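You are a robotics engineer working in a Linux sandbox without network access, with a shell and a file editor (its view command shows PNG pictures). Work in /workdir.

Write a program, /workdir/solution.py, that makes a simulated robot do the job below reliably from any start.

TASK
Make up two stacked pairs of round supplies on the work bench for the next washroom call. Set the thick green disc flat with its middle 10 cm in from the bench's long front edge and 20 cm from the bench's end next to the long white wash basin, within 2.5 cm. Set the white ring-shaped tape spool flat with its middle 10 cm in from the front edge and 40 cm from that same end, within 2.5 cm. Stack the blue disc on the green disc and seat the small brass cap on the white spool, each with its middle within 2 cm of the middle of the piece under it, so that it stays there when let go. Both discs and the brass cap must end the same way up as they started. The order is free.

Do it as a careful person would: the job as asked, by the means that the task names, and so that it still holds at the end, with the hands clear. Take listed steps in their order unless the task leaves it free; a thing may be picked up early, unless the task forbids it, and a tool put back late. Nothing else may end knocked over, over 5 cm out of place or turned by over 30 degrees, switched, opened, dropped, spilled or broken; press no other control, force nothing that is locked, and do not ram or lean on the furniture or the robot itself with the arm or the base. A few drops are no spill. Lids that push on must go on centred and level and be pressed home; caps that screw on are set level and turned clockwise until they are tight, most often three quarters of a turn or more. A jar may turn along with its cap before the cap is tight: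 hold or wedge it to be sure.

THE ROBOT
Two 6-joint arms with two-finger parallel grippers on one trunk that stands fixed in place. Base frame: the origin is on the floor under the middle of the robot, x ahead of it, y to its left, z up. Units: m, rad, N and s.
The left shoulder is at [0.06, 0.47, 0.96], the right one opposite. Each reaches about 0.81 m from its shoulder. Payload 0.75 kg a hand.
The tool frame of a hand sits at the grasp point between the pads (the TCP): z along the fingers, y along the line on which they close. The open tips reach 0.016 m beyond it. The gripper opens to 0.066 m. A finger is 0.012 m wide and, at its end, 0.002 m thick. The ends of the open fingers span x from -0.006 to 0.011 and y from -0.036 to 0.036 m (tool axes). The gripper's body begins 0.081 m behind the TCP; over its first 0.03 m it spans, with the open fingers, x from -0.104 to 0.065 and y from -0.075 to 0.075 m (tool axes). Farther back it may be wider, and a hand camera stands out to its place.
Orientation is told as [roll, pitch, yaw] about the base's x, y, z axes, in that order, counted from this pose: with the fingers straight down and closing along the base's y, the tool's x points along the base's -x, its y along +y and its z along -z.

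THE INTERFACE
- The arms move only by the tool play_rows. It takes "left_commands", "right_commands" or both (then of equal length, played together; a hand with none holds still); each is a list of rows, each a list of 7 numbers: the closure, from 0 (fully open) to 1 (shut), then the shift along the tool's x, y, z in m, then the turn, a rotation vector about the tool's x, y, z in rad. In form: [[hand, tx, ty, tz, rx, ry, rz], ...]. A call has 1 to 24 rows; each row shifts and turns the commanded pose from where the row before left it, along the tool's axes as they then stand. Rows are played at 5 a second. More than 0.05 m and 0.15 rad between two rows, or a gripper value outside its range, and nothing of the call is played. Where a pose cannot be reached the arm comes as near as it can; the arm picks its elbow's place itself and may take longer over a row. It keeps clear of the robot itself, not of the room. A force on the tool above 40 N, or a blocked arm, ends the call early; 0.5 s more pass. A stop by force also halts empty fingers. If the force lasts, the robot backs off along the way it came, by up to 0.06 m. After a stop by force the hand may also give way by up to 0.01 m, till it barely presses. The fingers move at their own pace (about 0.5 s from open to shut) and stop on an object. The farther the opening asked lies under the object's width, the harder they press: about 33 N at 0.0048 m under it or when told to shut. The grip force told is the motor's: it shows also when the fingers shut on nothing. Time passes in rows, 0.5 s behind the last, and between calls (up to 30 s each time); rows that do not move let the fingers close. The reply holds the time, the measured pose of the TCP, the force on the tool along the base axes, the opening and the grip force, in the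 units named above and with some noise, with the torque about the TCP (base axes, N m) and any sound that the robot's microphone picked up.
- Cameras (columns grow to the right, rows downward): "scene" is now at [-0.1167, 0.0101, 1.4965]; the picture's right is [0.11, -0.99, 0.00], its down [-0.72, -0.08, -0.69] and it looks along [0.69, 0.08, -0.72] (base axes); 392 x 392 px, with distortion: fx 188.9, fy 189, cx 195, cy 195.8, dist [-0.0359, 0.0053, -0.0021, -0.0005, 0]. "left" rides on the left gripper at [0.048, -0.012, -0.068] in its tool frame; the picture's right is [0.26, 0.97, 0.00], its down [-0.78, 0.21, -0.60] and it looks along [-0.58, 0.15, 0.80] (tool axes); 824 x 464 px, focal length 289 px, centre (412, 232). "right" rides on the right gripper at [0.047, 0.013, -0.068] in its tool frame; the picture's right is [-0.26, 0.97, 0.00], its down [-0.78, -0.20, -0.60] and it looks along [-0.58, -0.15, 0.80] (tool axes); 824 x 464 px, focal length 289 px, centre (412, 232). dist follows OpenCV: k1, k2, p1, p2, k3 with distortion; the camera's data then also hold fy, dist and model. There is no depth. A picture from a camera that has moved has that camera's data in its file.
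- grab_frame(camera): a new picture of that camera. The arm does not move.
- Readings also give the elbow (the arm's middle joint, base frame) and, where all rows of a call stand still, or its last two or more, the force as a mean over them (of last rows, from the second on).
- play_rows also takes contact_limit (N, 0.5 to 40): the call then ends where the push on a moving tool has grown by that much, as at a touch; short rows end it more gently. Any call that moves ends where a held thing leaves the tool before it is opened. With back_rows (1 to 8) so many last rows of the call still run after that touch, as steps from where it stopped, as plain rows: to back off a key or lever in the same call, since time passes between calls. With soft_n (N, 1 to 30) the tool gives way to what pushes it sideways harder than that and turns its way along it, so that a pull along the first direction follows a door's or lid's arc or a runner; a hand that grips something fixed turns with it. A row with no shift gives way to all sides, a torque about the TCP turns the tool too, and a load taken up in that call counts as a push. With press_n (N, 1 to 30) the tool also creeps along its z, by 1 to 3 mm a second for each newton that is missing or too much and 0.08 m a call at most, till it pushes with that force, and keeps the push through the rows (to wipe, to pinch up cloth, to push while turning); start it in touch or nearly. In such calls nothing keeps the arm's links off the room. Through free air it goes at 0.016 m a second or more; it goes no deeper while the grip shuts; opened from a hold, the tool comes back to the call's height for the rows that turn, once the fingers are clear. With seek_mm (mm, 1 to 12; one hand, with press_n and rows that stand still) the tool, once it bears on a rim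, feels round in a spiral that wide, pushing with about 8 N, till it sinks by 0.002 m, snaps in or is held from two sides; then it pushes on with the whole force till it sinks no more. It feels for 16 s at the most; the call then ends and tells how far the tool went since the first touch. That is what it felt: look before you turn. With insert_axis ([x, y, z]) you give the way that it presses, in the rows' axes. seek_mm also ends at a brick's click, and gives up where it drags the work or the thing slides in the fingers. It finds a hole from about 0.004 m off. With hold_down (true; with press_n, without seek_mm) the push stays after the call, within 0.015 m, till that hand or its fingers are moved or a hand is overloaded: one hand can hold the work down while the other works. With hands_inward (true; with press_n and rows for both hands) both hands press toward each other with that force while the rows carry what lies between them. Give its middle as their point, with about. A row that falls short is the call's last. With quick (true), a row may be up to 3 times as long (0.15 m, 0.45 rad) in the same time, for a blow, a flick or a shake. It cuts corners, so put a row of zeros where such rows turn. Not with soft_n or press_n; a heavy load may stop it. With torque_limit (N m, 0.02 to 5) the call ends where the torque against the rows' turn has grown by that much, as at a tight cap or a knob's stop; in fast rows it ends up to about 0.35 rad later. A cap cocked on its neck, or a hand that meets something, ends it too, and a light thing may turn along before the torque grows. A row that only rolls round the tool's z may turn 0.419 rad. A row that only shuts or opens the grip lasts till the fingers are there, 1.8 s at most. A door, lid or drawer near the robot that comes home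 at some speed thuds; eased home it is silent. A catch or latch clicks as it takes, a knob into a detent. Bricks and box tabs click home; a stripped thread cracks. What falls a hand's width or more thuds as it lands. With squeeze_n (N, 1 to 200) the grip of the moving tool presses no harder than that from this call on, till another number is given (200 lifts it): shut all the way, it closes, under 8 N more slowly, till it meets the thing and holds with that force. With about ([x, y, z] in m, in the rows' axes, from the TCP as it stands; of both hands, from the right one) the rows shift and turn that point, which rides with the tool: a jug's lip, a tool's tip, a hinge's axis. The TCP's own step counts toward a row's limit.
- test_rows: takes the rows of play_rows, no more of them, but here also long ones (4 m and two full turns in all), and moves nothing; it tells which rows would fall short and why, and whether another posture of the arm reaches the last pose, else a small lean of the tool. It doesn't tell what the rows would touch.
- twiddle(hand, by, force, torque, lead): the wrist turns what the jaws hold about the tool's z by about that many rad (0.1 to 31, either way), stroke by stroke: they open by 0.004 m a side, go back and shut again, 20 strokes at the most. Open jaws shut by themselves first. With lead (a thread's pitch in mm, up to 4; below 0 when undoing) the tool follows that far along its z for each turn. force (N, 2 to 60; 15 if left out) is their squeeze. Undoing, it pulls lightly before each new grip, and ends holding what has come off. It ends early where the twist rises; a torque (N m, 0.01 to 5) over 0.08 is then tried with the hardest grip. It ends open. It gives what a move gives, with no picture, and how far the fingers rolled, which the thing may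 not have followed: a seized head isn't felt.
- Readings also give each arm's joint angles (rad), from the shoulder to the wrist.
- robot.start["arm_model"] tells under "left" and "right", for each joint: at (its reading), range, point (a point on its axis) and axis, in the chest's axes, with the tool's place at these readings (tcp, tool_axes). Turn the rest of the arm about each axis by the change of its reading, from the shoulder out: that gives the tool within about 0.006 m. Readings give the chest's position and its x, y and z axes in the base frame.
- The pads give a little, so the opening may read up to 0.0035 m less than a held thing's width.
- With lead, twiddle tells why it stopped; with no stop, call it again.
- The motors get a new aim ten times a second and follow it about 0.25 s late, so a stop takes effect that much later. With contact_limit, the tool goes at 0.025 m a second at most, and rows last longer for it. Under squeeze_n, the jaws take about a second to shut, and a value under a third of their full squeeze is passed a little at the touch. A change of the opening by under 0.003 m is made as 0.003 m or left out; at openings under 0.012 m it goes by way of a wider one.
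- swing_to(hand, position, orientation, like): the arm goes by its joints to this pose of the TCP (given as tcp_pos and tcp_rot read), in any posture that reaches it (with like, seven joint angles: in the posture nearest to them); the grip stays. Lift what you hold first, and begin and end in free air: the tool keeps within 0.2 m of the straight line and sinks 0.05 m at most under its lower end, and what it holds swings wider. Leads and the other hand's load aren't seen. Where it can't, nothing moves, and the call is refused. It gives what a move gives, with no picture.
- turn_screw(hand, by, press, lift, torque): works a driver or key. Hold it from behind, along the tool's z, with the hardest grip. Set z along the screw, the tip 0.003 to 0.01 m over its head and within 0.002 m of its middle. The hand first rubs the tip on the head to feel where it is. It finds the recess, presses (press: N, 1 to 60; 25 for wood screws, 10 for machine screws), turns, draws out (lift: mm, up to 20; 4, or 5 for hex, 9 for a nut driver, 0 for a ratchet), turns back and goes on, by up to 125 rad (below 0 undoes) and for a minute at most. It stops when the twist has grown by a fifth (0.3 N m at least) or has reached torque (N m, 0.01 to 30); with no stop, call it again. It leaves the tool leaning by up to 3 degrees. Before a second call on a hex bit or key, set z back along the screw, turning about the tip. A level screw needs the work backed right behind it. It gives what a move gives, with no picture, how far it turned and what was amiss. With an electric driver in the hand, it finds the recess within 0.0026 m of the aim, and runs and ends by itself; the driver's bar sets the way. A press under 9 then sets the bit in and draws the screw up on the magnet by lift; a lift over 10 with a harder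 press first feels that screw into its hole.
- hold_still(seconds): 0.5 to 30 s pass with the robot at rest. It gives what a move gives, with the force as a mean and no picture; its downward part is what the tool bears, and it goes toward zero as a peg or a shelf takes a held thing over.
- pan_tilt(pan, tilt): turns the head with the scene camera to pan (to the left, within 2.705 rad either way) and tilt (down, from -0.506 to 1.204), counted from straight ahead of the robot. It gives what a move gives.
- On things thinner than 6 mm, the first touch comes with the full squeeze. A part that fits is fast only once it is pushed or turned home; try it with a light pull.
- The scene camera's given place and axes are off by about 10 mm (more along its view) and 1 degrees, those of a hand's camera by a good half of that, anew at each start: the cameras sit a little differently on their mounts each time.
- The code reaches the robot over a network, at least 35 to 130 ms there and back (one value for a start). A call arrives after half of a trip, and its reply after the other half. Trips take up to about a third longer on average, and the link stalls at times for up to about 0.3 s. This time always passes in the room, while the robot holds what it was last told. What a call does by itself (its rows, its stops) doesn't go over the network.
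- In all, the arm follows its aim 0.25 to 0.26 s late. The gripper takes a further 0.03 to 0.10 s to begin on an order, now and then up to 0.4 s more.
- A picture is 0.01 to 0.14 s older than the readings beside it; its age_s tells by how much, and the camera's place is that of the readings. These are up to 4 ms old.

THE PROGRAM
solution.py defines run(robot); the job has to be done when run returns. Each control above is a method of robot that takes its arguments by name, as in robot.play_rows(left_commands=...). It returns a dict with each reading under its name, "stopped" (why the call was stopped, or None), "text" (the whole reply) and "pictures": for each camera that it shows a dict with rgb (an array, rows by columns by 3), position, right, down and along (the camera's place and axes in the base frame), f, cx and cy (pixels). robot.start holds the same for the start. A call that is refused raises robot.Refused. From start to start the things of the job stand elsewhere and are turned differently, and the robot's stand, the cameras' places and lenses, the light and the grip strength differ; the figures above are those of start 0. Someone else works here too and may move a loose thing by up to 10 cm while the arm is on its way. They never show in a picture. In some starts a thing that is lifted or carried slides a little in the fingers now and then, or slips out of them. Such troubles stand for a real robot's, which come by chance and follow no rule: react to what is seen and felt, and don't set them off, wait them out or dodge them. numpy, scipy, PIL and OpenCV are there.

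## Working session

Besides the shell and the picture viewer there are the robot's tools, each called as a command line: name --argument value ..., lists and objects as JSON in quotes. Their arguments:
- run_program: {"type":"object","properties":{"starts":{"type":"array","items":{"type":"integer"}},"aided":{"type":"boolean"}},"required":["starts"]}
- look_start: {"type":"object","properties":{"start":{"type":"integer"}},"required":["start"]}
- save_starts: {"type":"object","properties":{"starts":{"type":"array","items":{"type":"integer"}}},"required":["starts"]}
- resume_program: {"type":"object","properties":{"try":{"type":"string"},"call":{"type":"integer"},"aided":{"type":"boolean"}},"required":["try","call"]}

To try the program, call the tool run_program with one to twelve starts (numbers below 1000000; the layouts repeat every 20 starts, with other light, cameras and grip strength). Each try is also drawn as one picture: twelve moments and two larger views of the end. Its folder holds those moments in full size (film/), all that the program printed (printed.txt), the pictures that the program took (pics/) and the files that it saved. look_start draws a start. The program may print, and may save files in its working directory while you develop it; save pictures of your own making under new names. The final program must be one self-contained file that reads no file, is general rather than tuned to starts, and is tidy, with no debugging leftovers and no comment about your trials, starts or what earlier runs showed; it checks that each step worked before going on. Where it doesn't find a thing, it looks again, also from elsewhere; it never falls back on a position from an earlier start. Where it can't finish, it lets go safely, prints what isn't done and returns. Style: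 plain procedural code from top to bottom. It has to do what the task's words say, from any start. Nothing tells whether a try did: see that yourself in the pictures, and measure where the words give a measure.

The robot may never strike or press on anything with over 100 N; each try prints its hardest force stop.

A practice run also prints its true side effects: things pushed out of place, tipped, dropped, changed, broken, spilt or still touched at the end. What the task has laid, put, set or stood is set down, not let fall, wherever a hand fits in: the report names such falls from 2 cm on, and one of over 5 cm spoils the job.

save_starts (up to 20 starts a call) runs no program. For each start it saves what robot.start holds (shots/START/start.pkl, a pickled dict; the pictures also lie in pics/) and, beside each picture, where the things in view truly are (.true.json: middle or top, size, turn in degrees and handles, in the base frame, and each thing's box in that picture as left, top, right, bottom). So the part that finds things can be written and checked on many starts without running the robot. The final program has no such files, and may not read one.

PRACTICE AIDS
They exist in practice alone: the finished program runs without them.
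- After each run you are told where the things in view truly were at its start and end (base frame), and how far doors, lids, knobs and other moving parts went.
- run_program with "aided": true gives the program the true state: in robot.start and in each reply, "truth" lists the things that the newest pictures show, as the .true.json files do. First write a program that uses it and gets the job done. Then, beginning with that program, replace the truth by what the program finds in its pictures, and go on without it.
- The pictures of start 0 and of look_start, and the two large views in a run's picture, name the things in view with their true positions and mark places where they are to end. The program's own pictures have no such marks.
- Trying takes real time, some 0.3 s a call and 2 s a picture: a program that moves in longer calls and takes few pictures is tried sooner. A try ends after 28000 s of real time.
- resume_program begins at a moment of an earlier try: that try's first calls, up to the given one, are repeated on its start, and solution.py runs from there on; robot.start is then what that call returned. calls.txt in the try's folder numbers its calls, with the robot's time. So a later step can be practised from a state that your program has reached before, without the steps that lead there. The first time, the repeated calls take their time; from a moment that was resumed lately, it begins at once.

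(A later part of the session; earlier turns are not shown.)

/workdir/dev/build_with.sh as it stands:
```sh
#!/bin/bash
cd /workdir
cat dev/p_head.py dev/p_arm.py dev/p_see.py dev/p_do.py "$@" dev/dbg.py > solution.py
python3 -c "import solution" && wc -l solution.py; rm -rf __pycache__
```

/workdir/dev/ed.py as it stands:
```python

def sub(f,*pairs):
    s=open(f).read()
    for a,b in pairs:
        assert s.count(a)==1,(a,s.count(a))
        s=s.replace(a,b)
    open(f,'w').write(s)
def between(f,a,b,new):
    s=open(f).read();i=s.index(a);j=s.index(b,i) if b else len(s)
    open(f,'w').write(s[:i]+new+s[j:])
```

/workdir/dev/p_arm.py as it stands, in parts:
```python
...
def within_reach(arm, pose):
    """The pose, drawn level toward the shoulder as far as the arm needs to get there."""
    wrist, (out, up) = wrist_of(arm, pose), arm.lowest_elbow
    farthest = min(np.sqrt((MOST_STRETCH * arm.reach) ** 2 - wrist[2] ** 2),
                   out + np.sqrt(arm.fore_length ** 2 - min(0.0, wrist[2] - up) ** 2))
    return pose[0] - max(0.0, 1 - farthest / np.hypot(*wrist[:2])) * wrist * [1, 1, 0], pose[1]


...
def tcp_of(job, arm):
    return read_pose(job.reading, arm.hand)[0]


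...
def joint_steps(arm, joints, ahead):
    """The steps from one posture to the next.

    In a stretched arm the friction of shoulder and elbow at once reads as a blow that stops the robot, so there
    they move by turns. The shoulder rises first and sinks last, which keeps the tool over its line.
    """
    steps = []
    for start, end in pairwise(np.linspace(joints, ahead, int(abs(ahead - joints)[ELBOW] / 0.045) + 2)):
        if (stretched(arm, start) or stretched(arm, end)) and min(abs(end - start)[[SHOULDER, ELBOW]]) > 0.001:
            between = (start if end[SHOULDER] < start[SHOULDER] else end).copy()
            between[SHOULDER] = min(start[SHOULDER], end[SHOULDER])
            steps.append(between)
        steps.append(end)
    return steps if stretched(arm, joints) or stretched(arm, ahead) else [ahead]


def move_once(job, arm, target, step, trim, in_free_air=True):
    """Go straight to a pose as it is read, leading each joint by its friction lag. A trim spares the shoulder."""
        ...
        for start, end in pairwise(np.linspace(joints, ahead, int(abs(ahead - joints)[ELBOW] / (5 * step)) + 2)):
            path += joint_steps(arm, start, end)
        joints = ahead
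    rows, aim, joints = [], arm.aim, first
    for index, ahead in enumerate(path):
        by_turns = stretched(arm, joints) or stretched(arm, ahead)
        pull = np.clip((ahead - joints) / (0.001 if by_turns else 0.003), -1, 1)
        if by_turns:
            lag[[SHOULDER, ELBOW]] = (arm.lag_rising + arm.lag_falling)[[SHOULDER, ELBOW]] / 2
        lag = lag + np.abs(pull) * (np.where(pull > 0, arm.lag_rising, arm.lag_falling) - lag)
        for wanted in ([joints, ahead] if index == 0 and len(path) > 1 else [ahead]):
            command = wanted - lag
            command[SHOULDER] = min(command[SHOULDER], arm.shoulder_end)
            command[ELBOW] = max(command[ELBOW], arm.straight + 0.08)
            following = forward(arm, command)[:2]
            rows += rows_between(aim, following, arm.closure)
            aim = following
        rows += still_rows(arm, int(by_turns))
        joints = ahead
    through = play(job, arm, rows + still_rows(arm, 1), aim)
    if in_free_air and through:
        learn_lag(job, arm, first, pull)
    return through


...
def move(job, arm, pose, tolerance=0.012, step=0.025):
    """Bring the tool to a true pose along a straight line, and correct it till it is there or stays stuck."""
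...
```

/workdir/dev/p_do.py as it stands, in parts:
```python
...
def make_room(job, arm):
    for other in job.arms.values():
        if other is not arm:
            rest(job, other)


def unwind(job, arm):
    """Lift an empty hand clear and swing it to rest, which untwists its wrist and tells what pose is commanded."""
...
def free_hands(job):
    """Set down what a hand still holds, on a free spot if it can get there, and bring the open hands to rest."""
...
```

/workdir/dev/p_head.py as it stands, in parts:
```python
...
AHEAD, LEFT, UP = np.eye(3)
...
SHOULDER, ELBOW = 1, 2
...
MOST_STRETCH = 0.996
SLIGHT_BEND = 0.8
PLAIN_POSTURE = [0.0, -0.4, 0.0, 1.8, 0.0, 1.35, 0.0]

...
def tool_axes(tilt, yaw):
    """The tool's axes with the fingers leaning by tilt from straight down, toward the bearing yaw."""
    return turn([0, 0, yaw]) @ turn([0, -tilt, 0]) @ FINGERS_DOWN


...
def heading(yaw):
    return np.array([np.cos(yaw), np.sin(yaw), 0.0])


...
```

```bash
cd /workdir; cat runs/046_start143/trace.txt | cut -c1-200 | sed -n 5,110p
```

```text
PRINT left straight 0.19602706334370645
   18.8 move l [624.6  22.8 980. ]  err [-1.6 -2.   2.5] elb 0.80 j4 -0.0 j5 0.59 F [6.6, -4.9, 6.2] op 0.066  
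      dq [103.3 -84.2 -12.1] lag [ 2.4 31.  -4.7] rise [ 4.5 -4.8  0. ] fall [44.2 24.6  8. ]
   20.6 move l [636.3  13.5 950. ]  err [-1.2  0.3 -2.1] elb 0.71 j4 0.0 j5 0.58 F [-27.3, 19.4, -1.5] op 0.066  
      dq [ 115.  -144.5   22.5] lag [ 3.7 28.  -7.5] rise [ 4.  -4.1 -4.5] fall [44.  26.6  6.5]
   22.4 move l [646.5   5.4 925. ]  err [ 0.3 -0.4  0.3] elb 0.56 j4 0.0 j5 0.61 F [-30.0, 23.3, -2.1] op 0.066  
      dq [ 103.4 -137.4   36. ] lag [  1.6  33.7 -12.1] rise [ 2.6 -2.7 -9.1] fall [43.5 30.9  5. ]
   24.2 move l [653.6  -0.2 905. ]  err [ 0.5  0.4 -0.2] elb 0.43 j4 0.0 j5 0.64 F [-19.9, 15.6, 1.3] op 0.066  
      dq [-24.9  10.3  45.6] lag [ 68.9 -23.5  14.3] rise [  6.6 -14.7   2.9] fall [55.5 26.9  9. ]
   25.8 move l [650.4   2.3 925. ]  err [ -0.6   1.5 -13.3] elb 0.45 j4 0.0 j5 0.68 F [25.3, -17.9, -3.3] op 0.066  
      dq [-42.1  71.4 -29.3] lag [0. 0. 0.] rise [  6.6 -14.7   2.9] fall [55.5 26.9  9. ]
   27.2 move l [640.2  10.4 930. ]  err [  6.9  -4.3 -14.7] elb 0.51 j4 0.0 j5 0.66 F [-29.4, 22.6, -1.1] op 0.066 STOP stopped in row 4 (left hand): the force on the tool passed its limit at 40 N (th
      dq [-38.6  36.2 -16.6] lag [0. 0. 0.] rise [  6.6 -14.7   2.9] fall [55.5 26.9  9. ]
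   28.4 move l [608.9  35.2 930. ]  err [ 37.  -28.6   0.2] elb 0.55 j4 0.0 j5 0.64 F [-29.4, 22.8, -2.1] op 0.066 STOP stopped in row 4 (left hand): the force on the tool passed its limit at 40 N (th
      dq [ 42.7 -71.6 -13. ] lag [  4.  -11.   16.4] rise [  5.  -18.7   4.4] fall [55.  14.9 13.4]
   29.8 move l [649.6   2.9 915. ]  err [ 3.5 -1.8 18.2] elb 0.48 j4 0.0 j5 0.62 F [-26.7, 21.0, -0.4] op 0.066  
      dq [-20.8  39.1 -23.3] lag [0. 0. 0.] rise [  5.  -18.7   4.4] fall [55.  14.9 13.4]
   31.1 move l [644.1   7.3 910. ]  err [ 7.8 -5.6 24.6] elb 0.52 j4 -0.0 j5 0.60 F [-19.5, 15.6, -3.7] op 0.066 STOP stopped in row 4 (left hand): the force on the tool passed its limit at 40 N (the 
      dq [ 57.9 -85.2  27.4] lag [-9.6 -5.1  0.9] rise [ -3.7 -22.7   2.3] fall [52.1  2.9 12.7]
   32.7 move l [652.8   0.4 905. ]  err [ 2.8 -1.9 20.8] elb 0.43 j4 -0.0 j5 0.63 F [-26.5, 23.0, -0.7] op 0.066  
      dq [-80.  114.3 -52.3] lag [0. 0. 0.] rise [ -3.7 -22.7   2.3] fall [52.1  2.9 12.7]
   34.2 move l [636.3  13.5 930. ]  err [ 15.2 -12.1  11.9] elb 0.54 j4 -0.0 j5 0.58 F [-26.2, 20.3, -2.7] op 0.066 STOP stopped in row 5 (left hand): the force on the tool passed its limit at 40 N (t
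      dq [-35.4  39.2 -13.8] lag [0. 0. 0.] rise [ -3.7 -22.7   2.3] fall [52.1  2.9 12.7]
   35.3 move l [616.7  29.  960. ]  err [ 32.8 -25.9  -7.4] elb 0.58 j4 -0.0 j5 0.56 F [-26.9, 22.2, -2.5] op 0.066 STOP stopped in row 3 (left hand): the force on the tool passed its limit at 40 N (t
PRINT left band 0 stops 5 time 16 z err [ -2.1   0.3  -0.2 -13.3 -14.7   0.2  18.2  24.6  20.8  11.9  -7.4] F [33.5 38.  25.3 31.2 37.1 37.3 34.  25.2 35.1 33.3 35. ]
      dq [-45.5  25.2  -7.6] lag [0. 0. 0.] rise [ -3.7 -22.7   2.3] fall [52.1  2.9 12.7]
   36.9 move l [624.6  22.8 980. ]  err [ 23.2 -18.3  -3.7] elb 0.61 j4 -0.0 j5 0.56 F [1.7, -1.5, 0.1] op 0.066 STOP stopped in row 5 (left hand): the force on the tool passed its limit at 40 N (the 
      dq [-37.    4.8  -7.8] lag [0. 0. 0.] rise [ -3.7 -22.7   2.3] fall [52.1  2.9 12.7]
   38.0 move l [624.6  22.8 980. ]  err [ 22.6 -17.8  23.1] elb 0.61 j4 -0.0 j5 0.55 F [7.0, -6.1, 6.7] op 0.066 STOP stopped in row 3 (left hand): the force on the tool passed its limit at 40 N (the 
   43.4 move l [624.6  22.8 980. ]  err [-2.1  1.8 -4.8] elb 0.81 j4 0.0 j5 0.59 F [-5.1, 2.9, -0.9] op 0.066  
      dq [ 115.1 -108.6  -14.5] lag [1.8 5.  0.6] rise [ -0.4 -12.1   3. ] fall [53.2  6.4 13. ]
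   48.0 move l [636.3  13.5 950. ]  err [-0.1  0.3 -6.5] elb 0.71 j4 0.0 j5 0.58 F [-8.2, 7.9, 1.2] op 0.066  
      dq [ 107.3 -136.3   29. ] lag [1.9 0.6 3.4] rise [  1.  -12.1   3. ] fall [53.7  6.4 13. ]
   53.2 move l [646.5   5.4 925. ]  err [-1.3 -0.7 -3.3] elb 0.57 j4 0.0 j5 0.61 F [-0.6, 1.8, 4.6] op 0.066  
      dq [ 115.6 -155.8   48.2] lag [ 14.  -14.1  15.4] rise [  8.8 -12.1   3. ] fall [56.3  6.4 13. ]
   57.8 move l [653.6  -0.2 905. ]  err [ 0.9  2.6 -6.6] elb 0.41 j4 -0.0 j5 0.66 F [-17.0, 13.6, 2.6] op 0.066  
      dq [-68.1  52.1   9. ] lag [30.1 -9.4  9.7] rise [  8.8 -10.4   7. ] fall [56.3  7.  14.3]
   61.2 move l [650.4   2.3 925. ]  err [-1.4 -0.1 -0.5] elb 0.47 j4 0.0 j5 0.67 F [-11.3, 8.2, -3.2] op 0.066  
      dq [-60.4  76.6 -45.1] lag [0. 0. 0.] rise [  8.8 -10.4   7. ] fall [56.3  7.  14.3]
   64.0 move l [640.2  10.4 930. ]  err [ 7.5 -6.4 11.9] elb 0.54 j4 -0.0 j5 0.62 F [7.2, -6.5, 3.5] op 0.066 STOP stopped in row 12 (left hand): the force on the tool passed its limit at 40 N (the re
      dq [-27.2  17.   -9.8] lag [0. 0. 0.] rise [  8.8 -10.4   7. ] fall [56.3  7.  14.3]
   65.1 move l [608.9  35.2 930. ]  err [ 37.7 -31.7  26. ] elb 0.56 j4 0.0 j5 0.62 F [-11.6, 8.9, 0.8] op 0.066 STOP stopped in row 3 (left hand): the force on the tool passed its limit at 40 N (the 
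      dq [ 71.2 -33.3  -7.9] lag [-0.2  8.3 -6.1] rise [  3.4 -10.4   7. ] fall [54.5  7.  14.3]
   70.1 move l [649.6   2.9 915. ]  err [1.4 0.7 4.2] elb 0.52 j4 0.0 j5 0.61 F [-27.2, 20.8, -1.6] op 0.066  
      dq [-17.5  -6.1   7.6] lag [0. 0. 0.] rise [  3.4 -10.4   7. ] fall [54.5  7.  14.3]
   71.3 move l [644.1   7.3 910. ]  err [ 8.1 -2.9 24. ] elb 0.52 j4 -0.0 j5 0.61 F [-6.8, 4.2, 1.1] op 0.066 STOP stopped in row 3 (left hand): the force on the tool passed its limit at 40 N (the rea
      dq [ 64.8 -62.3  10.5] lag [-7.2  3.8 -2.8] rise [ -3.  -10.4   7. ] fall [52.3  7.  14.3]
   74.8 move l [652.8   0.4 905. ]  err [ 0.4 -1.1  7.1] elb 0.46 j4 0.0 j5 0.62 F [-8.3, 6.8, 3.5] op 0.066  
      dq [-75.8  73.4 -45.6] lag [0. 0. 0.] rise [ -3.  -10.4   7. ] fall [52.3  7.  14.3]
   76.9 move l [636.3  13.5 930. ]  err [ 15.6 -14.2  12.9] elb 0.53 j4 0.0 j5 0.58 F [-15.1, 11.6, -0.3] op 0.066 STOP stopped in row 8 (left hand): the force on the tool passed its limit at 40 N (th
   89.5 move l [616.7  29.  960. ]  err [1.  0.9 7. ] elb 0.95 j4 -0.0 j5 0.47 F [12.4, -10.6, 3.5] op 0.066  
PRINT left band 0.8 stops 4 time 46 z err [-6.5 -3.3 -6.6 -0.5 11.9 26.   4.2 24.   7.1 12.9  7. ] F [11.4  5.  21.9 14.3 10.3 14.6 34.3  8.1 11.3 19.  16.7]
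   93.6 move l [624.6  22.8 980. ]  err [ 0.3 -1.2 -0.9] elb 0.79 j4 -0.0 j5 0.59 F [2.9, -2.8, 4.4] op 0.066  
  103.7 move l [ 360.  380. 1120.]  err [-5.1  3.4 12.4] elb 1.79 j4 -0.0 j5 1.36 F [11.4, -4.8, 8.9] op 0.066  
PRINT right straight 0.19599525670717788
  113.7 move r [624.6 -23.  980. ]  err [-0.5 -0.  -6.6] elb 0.80 j4 -0.0 j5 0.59 F [-2.4, -3.0, 4.5] op 0.066  
      dq [100.4 -99.3  -5.1] lag [15.5 20.2  2.9] rise [14.8 -7.   0. ] fall [47.6 18.1  8. ]
  115.3 move r [636.3 -13.7 950. ]  err [-0.7  0.1 -3.4] elb 0.70 j4 -0.0 j5 0.58 F [-23.4, -17.8, -0.7] op 0.066  
      dq [ 106.1 -127.9   20.8] lag [12.2 27.  -2.3] rise [13.2 -5.2 -1.4] fall [47.1 23.4  7.5]
  117.1 move r [646.5  -5.6 925. ]  err [-0.5 -0.7 -1.8] elb 0.58 j4 0.0 j5 0.61 F [-28.5, -21.4, -1.9] op 0.066  
      dq [  99.3 -129.4   24. ] lag [  5.4  43.4 -15.6] rise [ 8.5 -1.2 -9.9] fall [45.5 35.4  4.7]
  118.9 move r [653.6  -0.  905. ]  err [ 0.3 -1.  -1. ] elb 0.45 j4 0.0 j5 0.63 F [-25.6, -20.4, 0.4] op 0.066  
      dq [-38.6  56.   17.6] lag [ 51.8  36.9 -21.2] rise [  9.8  10.8 -16.7] fall [49.3 39.4  2.4]
  120.5 move r [650.4  -2.5 925. ]  err [ -2.3  -3.1 -20.3] elb 0.50 j4 0.0 j5 0.65 F [29.5, 22.5, -3.6] op 0.066  
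      dq [-12.   27.9 -10. ] lag [0. 0. 0.] rise [  9.8  10.8 -16.7] fall [49.3 39.4  2.4]
  121.7 move r [640.2 -10.6 930. ]  err [  6.1   4.1 -27.5] elb 0.53 j4 0.0 j5 0.64 F [-24.3, -19.4, -0.3] op 0.066 STOP stopped in row 4 (right hand): the force on the tool passed its limit at 40 N (
      dq [-35.4  22.1 -16.7] lag [0. 0. 0.] rise [  9.8  10.8 -16.7] fall [49.3 39.4  2.4]
  122.9 move r [608.9 -35.4 930. ]  err [38.  29.3 -8.5] elb 0.55 j4 0.0 j5 0.62 F [-27.4, -21.8, -1.2] op 0.066 STOP stopped in row 3 (right hand): the force on the tool passed its limit at 40 N (the
      dq [ 12.9 -57.5 -12.4] lag [-8.6 17.3 -5.1] rise [ -1.2   6.8 -18.2] fall [45.6 27.4 -2.1]
  123.8 move r [649.6  -3.1 915. ]  err [ 3.5  2.3 25.3] elb 0.50 j4 -0.0 j5 0.61 F [-24.9, -20.5, -0.2] op 0.066  
      dq [-37.5 117.1 -55.6] lag [0. 0. 0.] rise [ -1.2   6.8 -18.2] fall [45.6 27.4 -2.1]
  125.5 move r [644.1  -7.5 910. ]  err [ 2.4  3.4 13.4] elb 0.61 j4 0.0 j5 0.55 F [-17.6, -12.0, -2.5] op 0.066 STOP stopped in row 6 (right hand): the force on the tool passed its limit at 40 N (the
      dq [  94.2 -197.4  100.3] lag [-11.9 -11.3   4.2] rise [-7.6  2.8 -6.2] fall [43.5 15.4  1.9]
  127.3 move r [652.8  -0.6 905. ]  err [ 1.2  2.2 22.3] elb 0.42 j4 0.0 j5 0.65 F [-7.2, -4.7, 1.9] op 0.066  
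      dq [-198.5  327.1 -132.6] lag [24.1  1.9 -8.8] rise [-11.5   2.3  -8.4] fall [31.8 15.2 -4.5]
  130.1 move r [636.3 -13.7 930. ]  err [ 1.8  0.7 16.4] elb 0.74 j4 0.0 j5 0.52 F [29.4, 23.9, -1.0] op 0.066  
  132.3 move r [616.7 -29.2 960. ]  err [ 1.5 -0.4  8.5] elb 0.93 j4 -0.0 j5 0.49 F [24.7, 19.0, -0.9] op 0.066  
PRINT right band 0 stops 3 time 19 z err [ -3.4  -1.8  -1.  -20.3 -27.5  -8.5  25.3  13.4  22.3  16.4   8.5] F [29.4 35.7 32.7 37.3 31.1 35.  32.3 21.4  8.8 37.9 31.2]
  136.5 move r [624.6 -23.  980. ]  err [-1.2  1.5  9.6] elb 0.79 j4 0.0 j5 0.59 F [0.4, 0.2, 4.9] op 0.066  
      dq [ 116.5 -104.1    0.7] lag [-20.2  -0.5  -2.2] rise [-20.3   0.5  -8.2] fall [24.  14.6 -4.1]
  141.5 move r [636.3 -13.7 950. ]  err [ 1.1 -0.9  2.5] elb 0.69 j4 0.0 j5 0.59 F [-18.3, -13.6, -0.9] op 0.066  
      dq [ 108.  -123.3   13.3] lag [-22.6   7.8  -9.1] rise [-21.7   0.5  -8.2] fall [23.5 14.6 -4.1]
  145.7 move r [646.5  -5.6 925. ]  err [-0.6  1.   1.8] elb 0.56 j4 -0.0 j5 0.61 F [-19.2, -14.2, 0.7] op 0.066  
      dq [ 105.4 -143.6   38.2] lag [-23.3   4.7  -6.7] rise [-22.6   0.5  -8.2] fall [23.2 14.6 -4.1]
  150.7 move r [653.6  -0.  905. ]  err [ 1.3 -1.3  2.3] elb 0.42 j4 0.0 j5 0.65 F [-3.3, -1.8, 4.2] op 0.066  
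      dq [-54.1  33.9  20.2] lag [-2.8 -6.4 -1.2] rise [-22.6  -3.7  -4. ] fall [23.2 13.3 -2. ]
  153.3 move r [650.4  -2.5 925. ]  err [-0.3  0.5  4.4] elb 0.46 j4 -0.0 j5 0.66 F [-5.4, -5.6, -0.9] op 0.066  
      dq [-82.2 137.7 -68.4] lag [0. 0. 0.] rise [-22.6  -3.7  -4. ] fall [23.2 13.3 -2. ]
  157.8 move r [640.2 -10.6 930. ]  err [5.2 4.  8.7] elb 0.59 j4 0.0 j5 0.60 F [11.7, 8.5, 5.0] op 0.066 STOP stopped in row 20 (right hand): the force on the tool passed its limit at 40 N (the readi
  167.8 move r [608.9 -35.4 930. ]  err [ -0.1  -0.7 -10.3] elb 1.07 j4 -0.0 j5 0.38 F [23.5, 16.8, -3.0] op 0.066  
      dq [ 311.8 -561.7  247.8] lag [-5.6 -5.6  6.3] rise [-11.2  -4.7  -3.5] fall [35.1 12.9 -0.5]
  182.5 move r [649.6  -3.1 915. ]  err [-0.  -0.9 -7.6] elb 0.51 j4 -0.0 j5 0.63 F [-7.1, -7.1, 4.1] op 0.066  
      dq [-44.9  71.4 -38.5] lag [0. 0. 0.] rise [-11.2  -4.7  -3.5] fall [35.1 12.9 -0.5]
  187.1 move r [644.1  -7.5 910. ]  err [3.1 1.8 4.5] elb 0.58 j4 0.0 j5 0.59 F [-12.4, -8.7, -1.6] op 0.066 STOP stopped in row 21 (right hand): the force on the tool passed its limit at 40 N (the re
      dq [  70.1 -112.7   35.6] lag [-20.9  16.8 -11.5] rise [-17.   -4.7  -3.5] fall [33.2 12.9 -0.5]
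  191.3 move r [652.8  -0.6 905. ]  err [ 0.1 -0.4  2.8] elb 0.46 j4 -0.0 j5 0.63 F [-17.4, -13.4, 1.1] op 0.066  
      dq [-43.1  49.3 -20.2] lag [0. 0. 0.] rise [-17.   -4.7  -3.5] fall [33.2 12.9 -0.5]
  194.2 move r [636.3 -13.7 930. ]  err [14.9 11.8 -9.1] elb 0.52 j4 -0.0 j5 0.60 F [-17.7, -14.3, -1.0] op 0.066 STOP stopped in row 12 (right hand): the force on the tool passed its limit at 40 N (t
      dq [-26.4  13.4 -11. ] lag [0. 0. 0.] rise [-17.   -4.7  -3.5] fall [33.2 12.9 -0.5]
  195.5 move r [616.7 -29.2 960. ]  err [ 34.6  27.9 -23.6] elb 0.53 j4 -0.0 j5 0.59 F [4.6, 4.7, 1.2] op 0.066 STOP stopped in row 4 (right hand): the force on the tool passed its limit at 40 N (the 
PRINT right band 0.8 stops 4 time 59 z err [  2.5   1.8   2.3   4.4   8.7 -10.3  -7.6   4.5   2.8  -9.1 -23.6] F [22.8 23.9  5.6  7.8 15.3 29.  10.8 15.2 22.  22.8  6.7]
      dq [-52.8  45.1  -6.3] lag [0. 0. 0.] rise [-17.   -4.7  -3.5] fall [33.2 12.9 -0.5]
  197.7 move r [624.6 -23.  980. ]  err [ 23.4  19.7 -23.8] elb 0.58 j4 0.0 j5 0.58 F [-21.4, -16.9, -1.3] op 0.066 STOP stopped in row 8 (right hand): the force on the tool passed its limit at 40 N (
  205.0 move r [624.6 -23.  980. ]  err [ 0.3 -2.1 -8.8] elb 0.81 j4 -0.0 j5 0.59 F [15.8, 11.7, 2.9] op 0.066  
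        opening 0.088 0.066 0.0 [-0.1 -0.1 -0.3] 
  210.8 move r [ 606.2  -39.8 1018.5] TOUCH [-19.  -15.   44.7] err [-0.4 -0.4 -2.9] elb 0.92 j4 0.0 j5 0.62 F [12.5, 9.9, 2.3] op 0.066  
```

```bash
cd /workdir; python3 - <<'EOF'
import sys; sys.path.insert(0,'dev')
from ed import *
sub('dev/p_head.py',('SLIGHT_BEND = 0.8\n','SLIGHT_BEND = 0.6\nDE,LOAD,HOLD=0.045,0.5,1\n'))
sub('dev/p_arm.py',
('/ 0.045) + 2)):\n        if (stretched','/ DE) + 2)):\n        if (stretched'),
('''            lag[[SHOULDER, ELBOW]] = (arm.lag_rising + arm.lag_falling)[[SHOULDER, ELBOW]] / 2
''','''            share = 0.5 - LOAD * np.sign((ahead - joints)[[SHOULDER, ELBOW]].sum()) / 2
            lag[[SHOULDER, ELBOW]] = (arm.lag_rising + share * (arm.lag_falling - arm.lag_rising))[[SHOULDER, ELBOW]]
'''),
('if index == 0 and len(path) > 1 else','if by_turns or index == 0 and len(path) > 1 else'),
('int(by_turns))','HOLD * by_turns)'))
EOF
cat > dev/hook_sweep.py <<'EOF'

# ---- test hook: radial sweeps in free air
def work(job):
    global SLIGHT_BEND,DE,LOAD,HOLD
    free_hands(job)
    for arm in job.arms.values():
        make_room(job,arm)
        yaw=-.67 if arm.hand=='left' else .67
        base=np.r_[arm.shoulder[:2],0]
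        P=lambda r,z:(base+r*heading(yaw)+(z+.025)*UP,tool_axes(.92,yaw))
        for var in VARS:
            SLIGHT_BEND,DE,LOAD,HOLD=var;n=[];errs=[];Fs=[];el=[]
            move(job,arm,P(.70,.98));move(job,arm,P(.70,.93));t0=job.reading['clock']
            for r,z in ((.753,.905),(.749,.925),(.71,.93),(.748,.915),(.742,.91),(.753,.905),(.71,.94)):
                ok=move_once(job,arm,P(r,z),0.01,False);n.append(int(not ok));el.append(job.reading[arm.hand+'_joint angles'][3]*100)
                errs.append((tcp_of(job,arm)-within_reach(arm,P(r,z))[0])[2]*1e3);Fs.append(np.linalg.norm(job.reading[arm.hand+'_wrist_force']))
            I=lambda a:np.round(a).astype(int)
            print(arm.hand[0],var,'stops',I(n),'t %.0f'%(job.reading['clock']-t0),'dz',I(errs),'F',I(Fs),'el',I(el))
            if sum(n):
                SLIGHT_BEND,DE,LOAD,HOLD=.6,.03,1,1
                unwind(job,arm);arm.lag_rising=np.array([-0.003, 0.010, -0.008, -0.002, 0.000, -0.002]);arm.lag_falling=np.array([0.003, 0.046, 0.015, 0.002, 0.008, 0.002])
EOF
echo "VARS=[(.6,.045,0,1),(.6,.045,.5,1),(.6,.045,1,1),(.6,.045,.7,0),(.6,.03,.5,0)]" > /tmp/vars.py
dev/build_with.sh dev/hook_sweep.py /tmp/vars.py
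```

```text
1492 solution.py
```

run_program --starts '[143,138]' --aided true

```text
start 143: the program ran to its end; ended at 696 s after 189 calls; force stops 17, the hardest at 40 N; side effects: none; picture: runs/047_start143/film.png
truly, at the start (base frame, m): rim block middle [0.645, -0.182, 0.871], turned 100.0 degrees; thread tape spool middle [0.553, 0.407, 0.867], turned 73.0 degrees; cistern tablet middle [0.6, 0.073, 0.869], turned 162.0 degrees; brass stop end middle [0.549, 0.272, 0.869], turned -47.0 degrees
truly, at the end (base frame, m): rim block middle [0.645, -0.182, 0.871], turned 100.0 degrees; thread tape spool middle [0.553, 0.407, 0.867], turned 73.0 degrees; cistern tablet middle [0.6, 0.073, 0.869], turned 162.0 degrees; brass stop end middle [0.549, 0.272, 0.869], turned -47.0 degrees
truly, parts that move: floor cleaner trigger turns from 0 (shut) to 20 (open) degrees: -0 at the start, -0 to -0 on the way, -0 at the end; glass cleaner trigger turns from 0 (shut) to 20 (open) degrees: -0 at the start, -0 to -0 on the way, -0 at the end
l (0.6, 0.045, 0, 1) stops [0 1 0 0 0 0 1] t 71 dz [ -1 -19  14  15  -4   2 -13] F [12 25 34  8 30 33  2] el [47 50 94 51 64 43 60]
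l (0.6, 0.045, 0.5, 1) stops [0 0 1 0 0 0 0] t 58 dz [-6 -7 10 21 17  8 10] F [25 15  3 11  5  6 33] el [46 44 51 53 62 45 94]
l (0.6, 0.045, 1, 1) stops [0 1 0 0 0 0 0] t 77 dz [ -6 -20  16  10   5   0   5] F [11 24 34  7  4 27 33] el [47 48 94 52 64 43 92]
l (0.6, 0.045, 0.7, 0) stops [0 0 1 0 1 0 1] t 28 dz [-8 -3 -2 11 20  5 -7] F [30 13 15 11  3 19 17] el [44 44 55 52 55 44 47]
l (0.6, 0.03, 0.5, 0) stops [0 0 1 0 0 0 0] t 58 dz [ -8  -8 -11   4   8  11   4] F [ 6  9  4 26 11 15 33] el [46 46 50 52 64 45 94]
r (0.6, 0.045, 0, 1) stops [0 0 1 0 1 0 0] t 46 dz [  1 -18 -22  25  44  14   4] F [ 4  8 17  8  9  5 31] el [46 46 50 51 52 44 95]
r (0.6, 0.045, 0.5, 1) stops [0 0 0 0 0 0 0] t 79 dz [ -2  -8 -10  -3  -6  -7  -5] F [ 9  6 31  5 19  5 32] el [46 46 96 53 62 45 93]
r (0.6, 0.045, 1, 1) stops [0 0 0 0 0 0 0] t 78 dz [-7 -9 -5 -5  1  0 -4] F [ 8 17 32  9 15 23 32] el [41 44 96 50 63 44 94]
r (0.6, 0.045, 0.7, 0) stops [0 0 1 0 1 0 1] t 29 dz [  0  -7  -4  14  29  -3 -21] F [ 7 15 15  7  8 34 28] el [44 43 55 56 58 46 49]
r (0.6, 0.03, 0.5, 0) stops [0 0 1 0 0 0 1] t 45 dz [ -1 -22 -24  14  10  18  -1] F [ 5 16 17 22 13  9 35] el [45 47 49 51 63 48 55]
Not in place: brass cap, blue disc, white spool, green disc.

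start 138: the program ran to its end; ended at 597 s after 177 calls; force stops 37, the hardest at 40 N; side effects: none; picture: runs/047_start138/film.png
truly, at the start (base frame, m): rim block middle [0.645, -0.162, 0.871], turned 167.0 degrees; thread tape spool middle [0.569, 0.359, 0.867], turned 153.0 degrees; cistern tablet middle [0.613, 0.056, 0.869], turned -5.0 degrees; brass stop end middle [0.542, 0.271, 0.869], turned 133.0 degrees
truly, at the end (base frame, m): rim block middle [0.645, -0.162, 0.871], turned 167.0 degrees; thread tape spool middle [0.569, 0.359, 0.867], turned 153.0 degrees; cistern tablet middle [0.613, 0.056, 0.869], turned -5.0 degrees; brass stop end middle [0.542, 0.271, 0.869], turned 133.0 degrees; hygiene swab middle [0.76, -0.143, 0.865], turned 180.0 degrees; floor cleaner trigger middle [0.803, 0.02, 1.041], turned to -0.0 degrees (shut 0.0, open 20.0); floor cleaner refill bottle middle [0.837, 0.02, 0.952], turned 0.0 degrees; floor cleaner sprayer head middle [0.834, 0.02, 0.982], turned 0.0 degrees; strength tester pen middle [0.782, 0.222, 0.869], turned -90.0 degrees; kitchen scale middle [0.902, -0.15, 0.869], turned -90.0 degrees; mixing paddle middle [0.852, 0.205, 0.864], turned -90.0 degrees; glass cleaner trigger middle [0.963, 0.08, 1.041], turned to -0.0 degrees (shut 0.0, open 20.0); glass cleaner refill bottle middle [0.997, 0.08, 0.952], turned 0.0 degrees; glass cleaner sprayer head middle [0.994, 0.08, 0.982], turned 0.0 degrees; mixing beaker middle [0.827, 0.36, 0.918], turned -90.0 degrees
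truly, parts that move: floor cleaner trigger turns from 0 (shut) to 20 (open) degrees: -0 at the start, -0 to -0 on the way, -0 at the end; glass cleaner trigger turns from 0 (shut) to 20 (open) degrees: -0 at the start, -0 to -0 on the way, -0 at the end
l (0.6, 0.045, 0, 1) stops [0 0 1 0 0 0 0] t 58 dz [ -1 -12 -15  17  -3   9   4] F [ 8  7  6 18 32 10 32] el [42 48 53 48 62 42 92]
l (0.6, 0.045, 0.5, 1) stops [0 0 0 0 0 0 1] t 72 dz [ -5   0 -11 -10  -9  -7 -26] F [25 14 32 11  1 30 12] el [48 43 96 54 65 42 53]
l (0.6, 0.045, 1, 1) stops [0 0 1 0 1 0 0] t 58 dz [-10  -9   7  16  32   4   8] F [32  8 29 28 18  5 33] el [44 44 51 51 57 46 94]
l (0.6, 0.045, 0.7, 0) stops [0 0 1 0 1 0 1] t 30 dz [ -7 -24 -20   9   9  16   3] F [31 31  6 18 23 17 34] el [42 44 60 54 57 42 48]
l (0.6, 0.03, 0.5, 0) stops [0 0 1 0 1 0 1] t 47 dz [ -5  -7 -12  21  41   0 -14] F [33  8  1 12 29 10 30] el [46 46 59 49 52 37 58]
r (0.6, 0.045, 0, 1) stops [0 1 1 0 1 0 1] t 38 dz [ -1 -29 -10  10  17  -2 -21] F [ 5 29 12  9 10 17  9] el [48 51 53 52 57 40 55]
r (0.6, 0.045, 0.5, 1) stops [0 0 1 0 1 1 1] t 34 dz [-10  -1 -31   3  22  26  21] F [14 14 10 25 38 21 28] el [46 45 58 55 55 55 60]
r (0.6, 0.045, 1, 1) stops [0 1 1 0 1 0 1] t 31 dz [-10 -18 -11  -4  23   3  -4] F [ 6 34 31 15 32 34 36] el [50 49 52 52 49 48 51]
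r (0.6, 0.045, 0.7, 0) stops [0 0 1 0 1 0 1] t 35 dz [-3 19  7 -5  7 10 -2] F [35  9 22 13 28 33  4] el [47 41 51 52 58 42 54]
r (0.6, 0.03, 0.5, 0) stops [0 0 1 1 1 0 1] t 32 dz [ -1   0 -11  10  30   8 -30] F [ 8  9  5  4 34 14 37] el [46 43 48 48 48 47 52]
Not in place: brass cap, blue disc, white spool, green disc.
```

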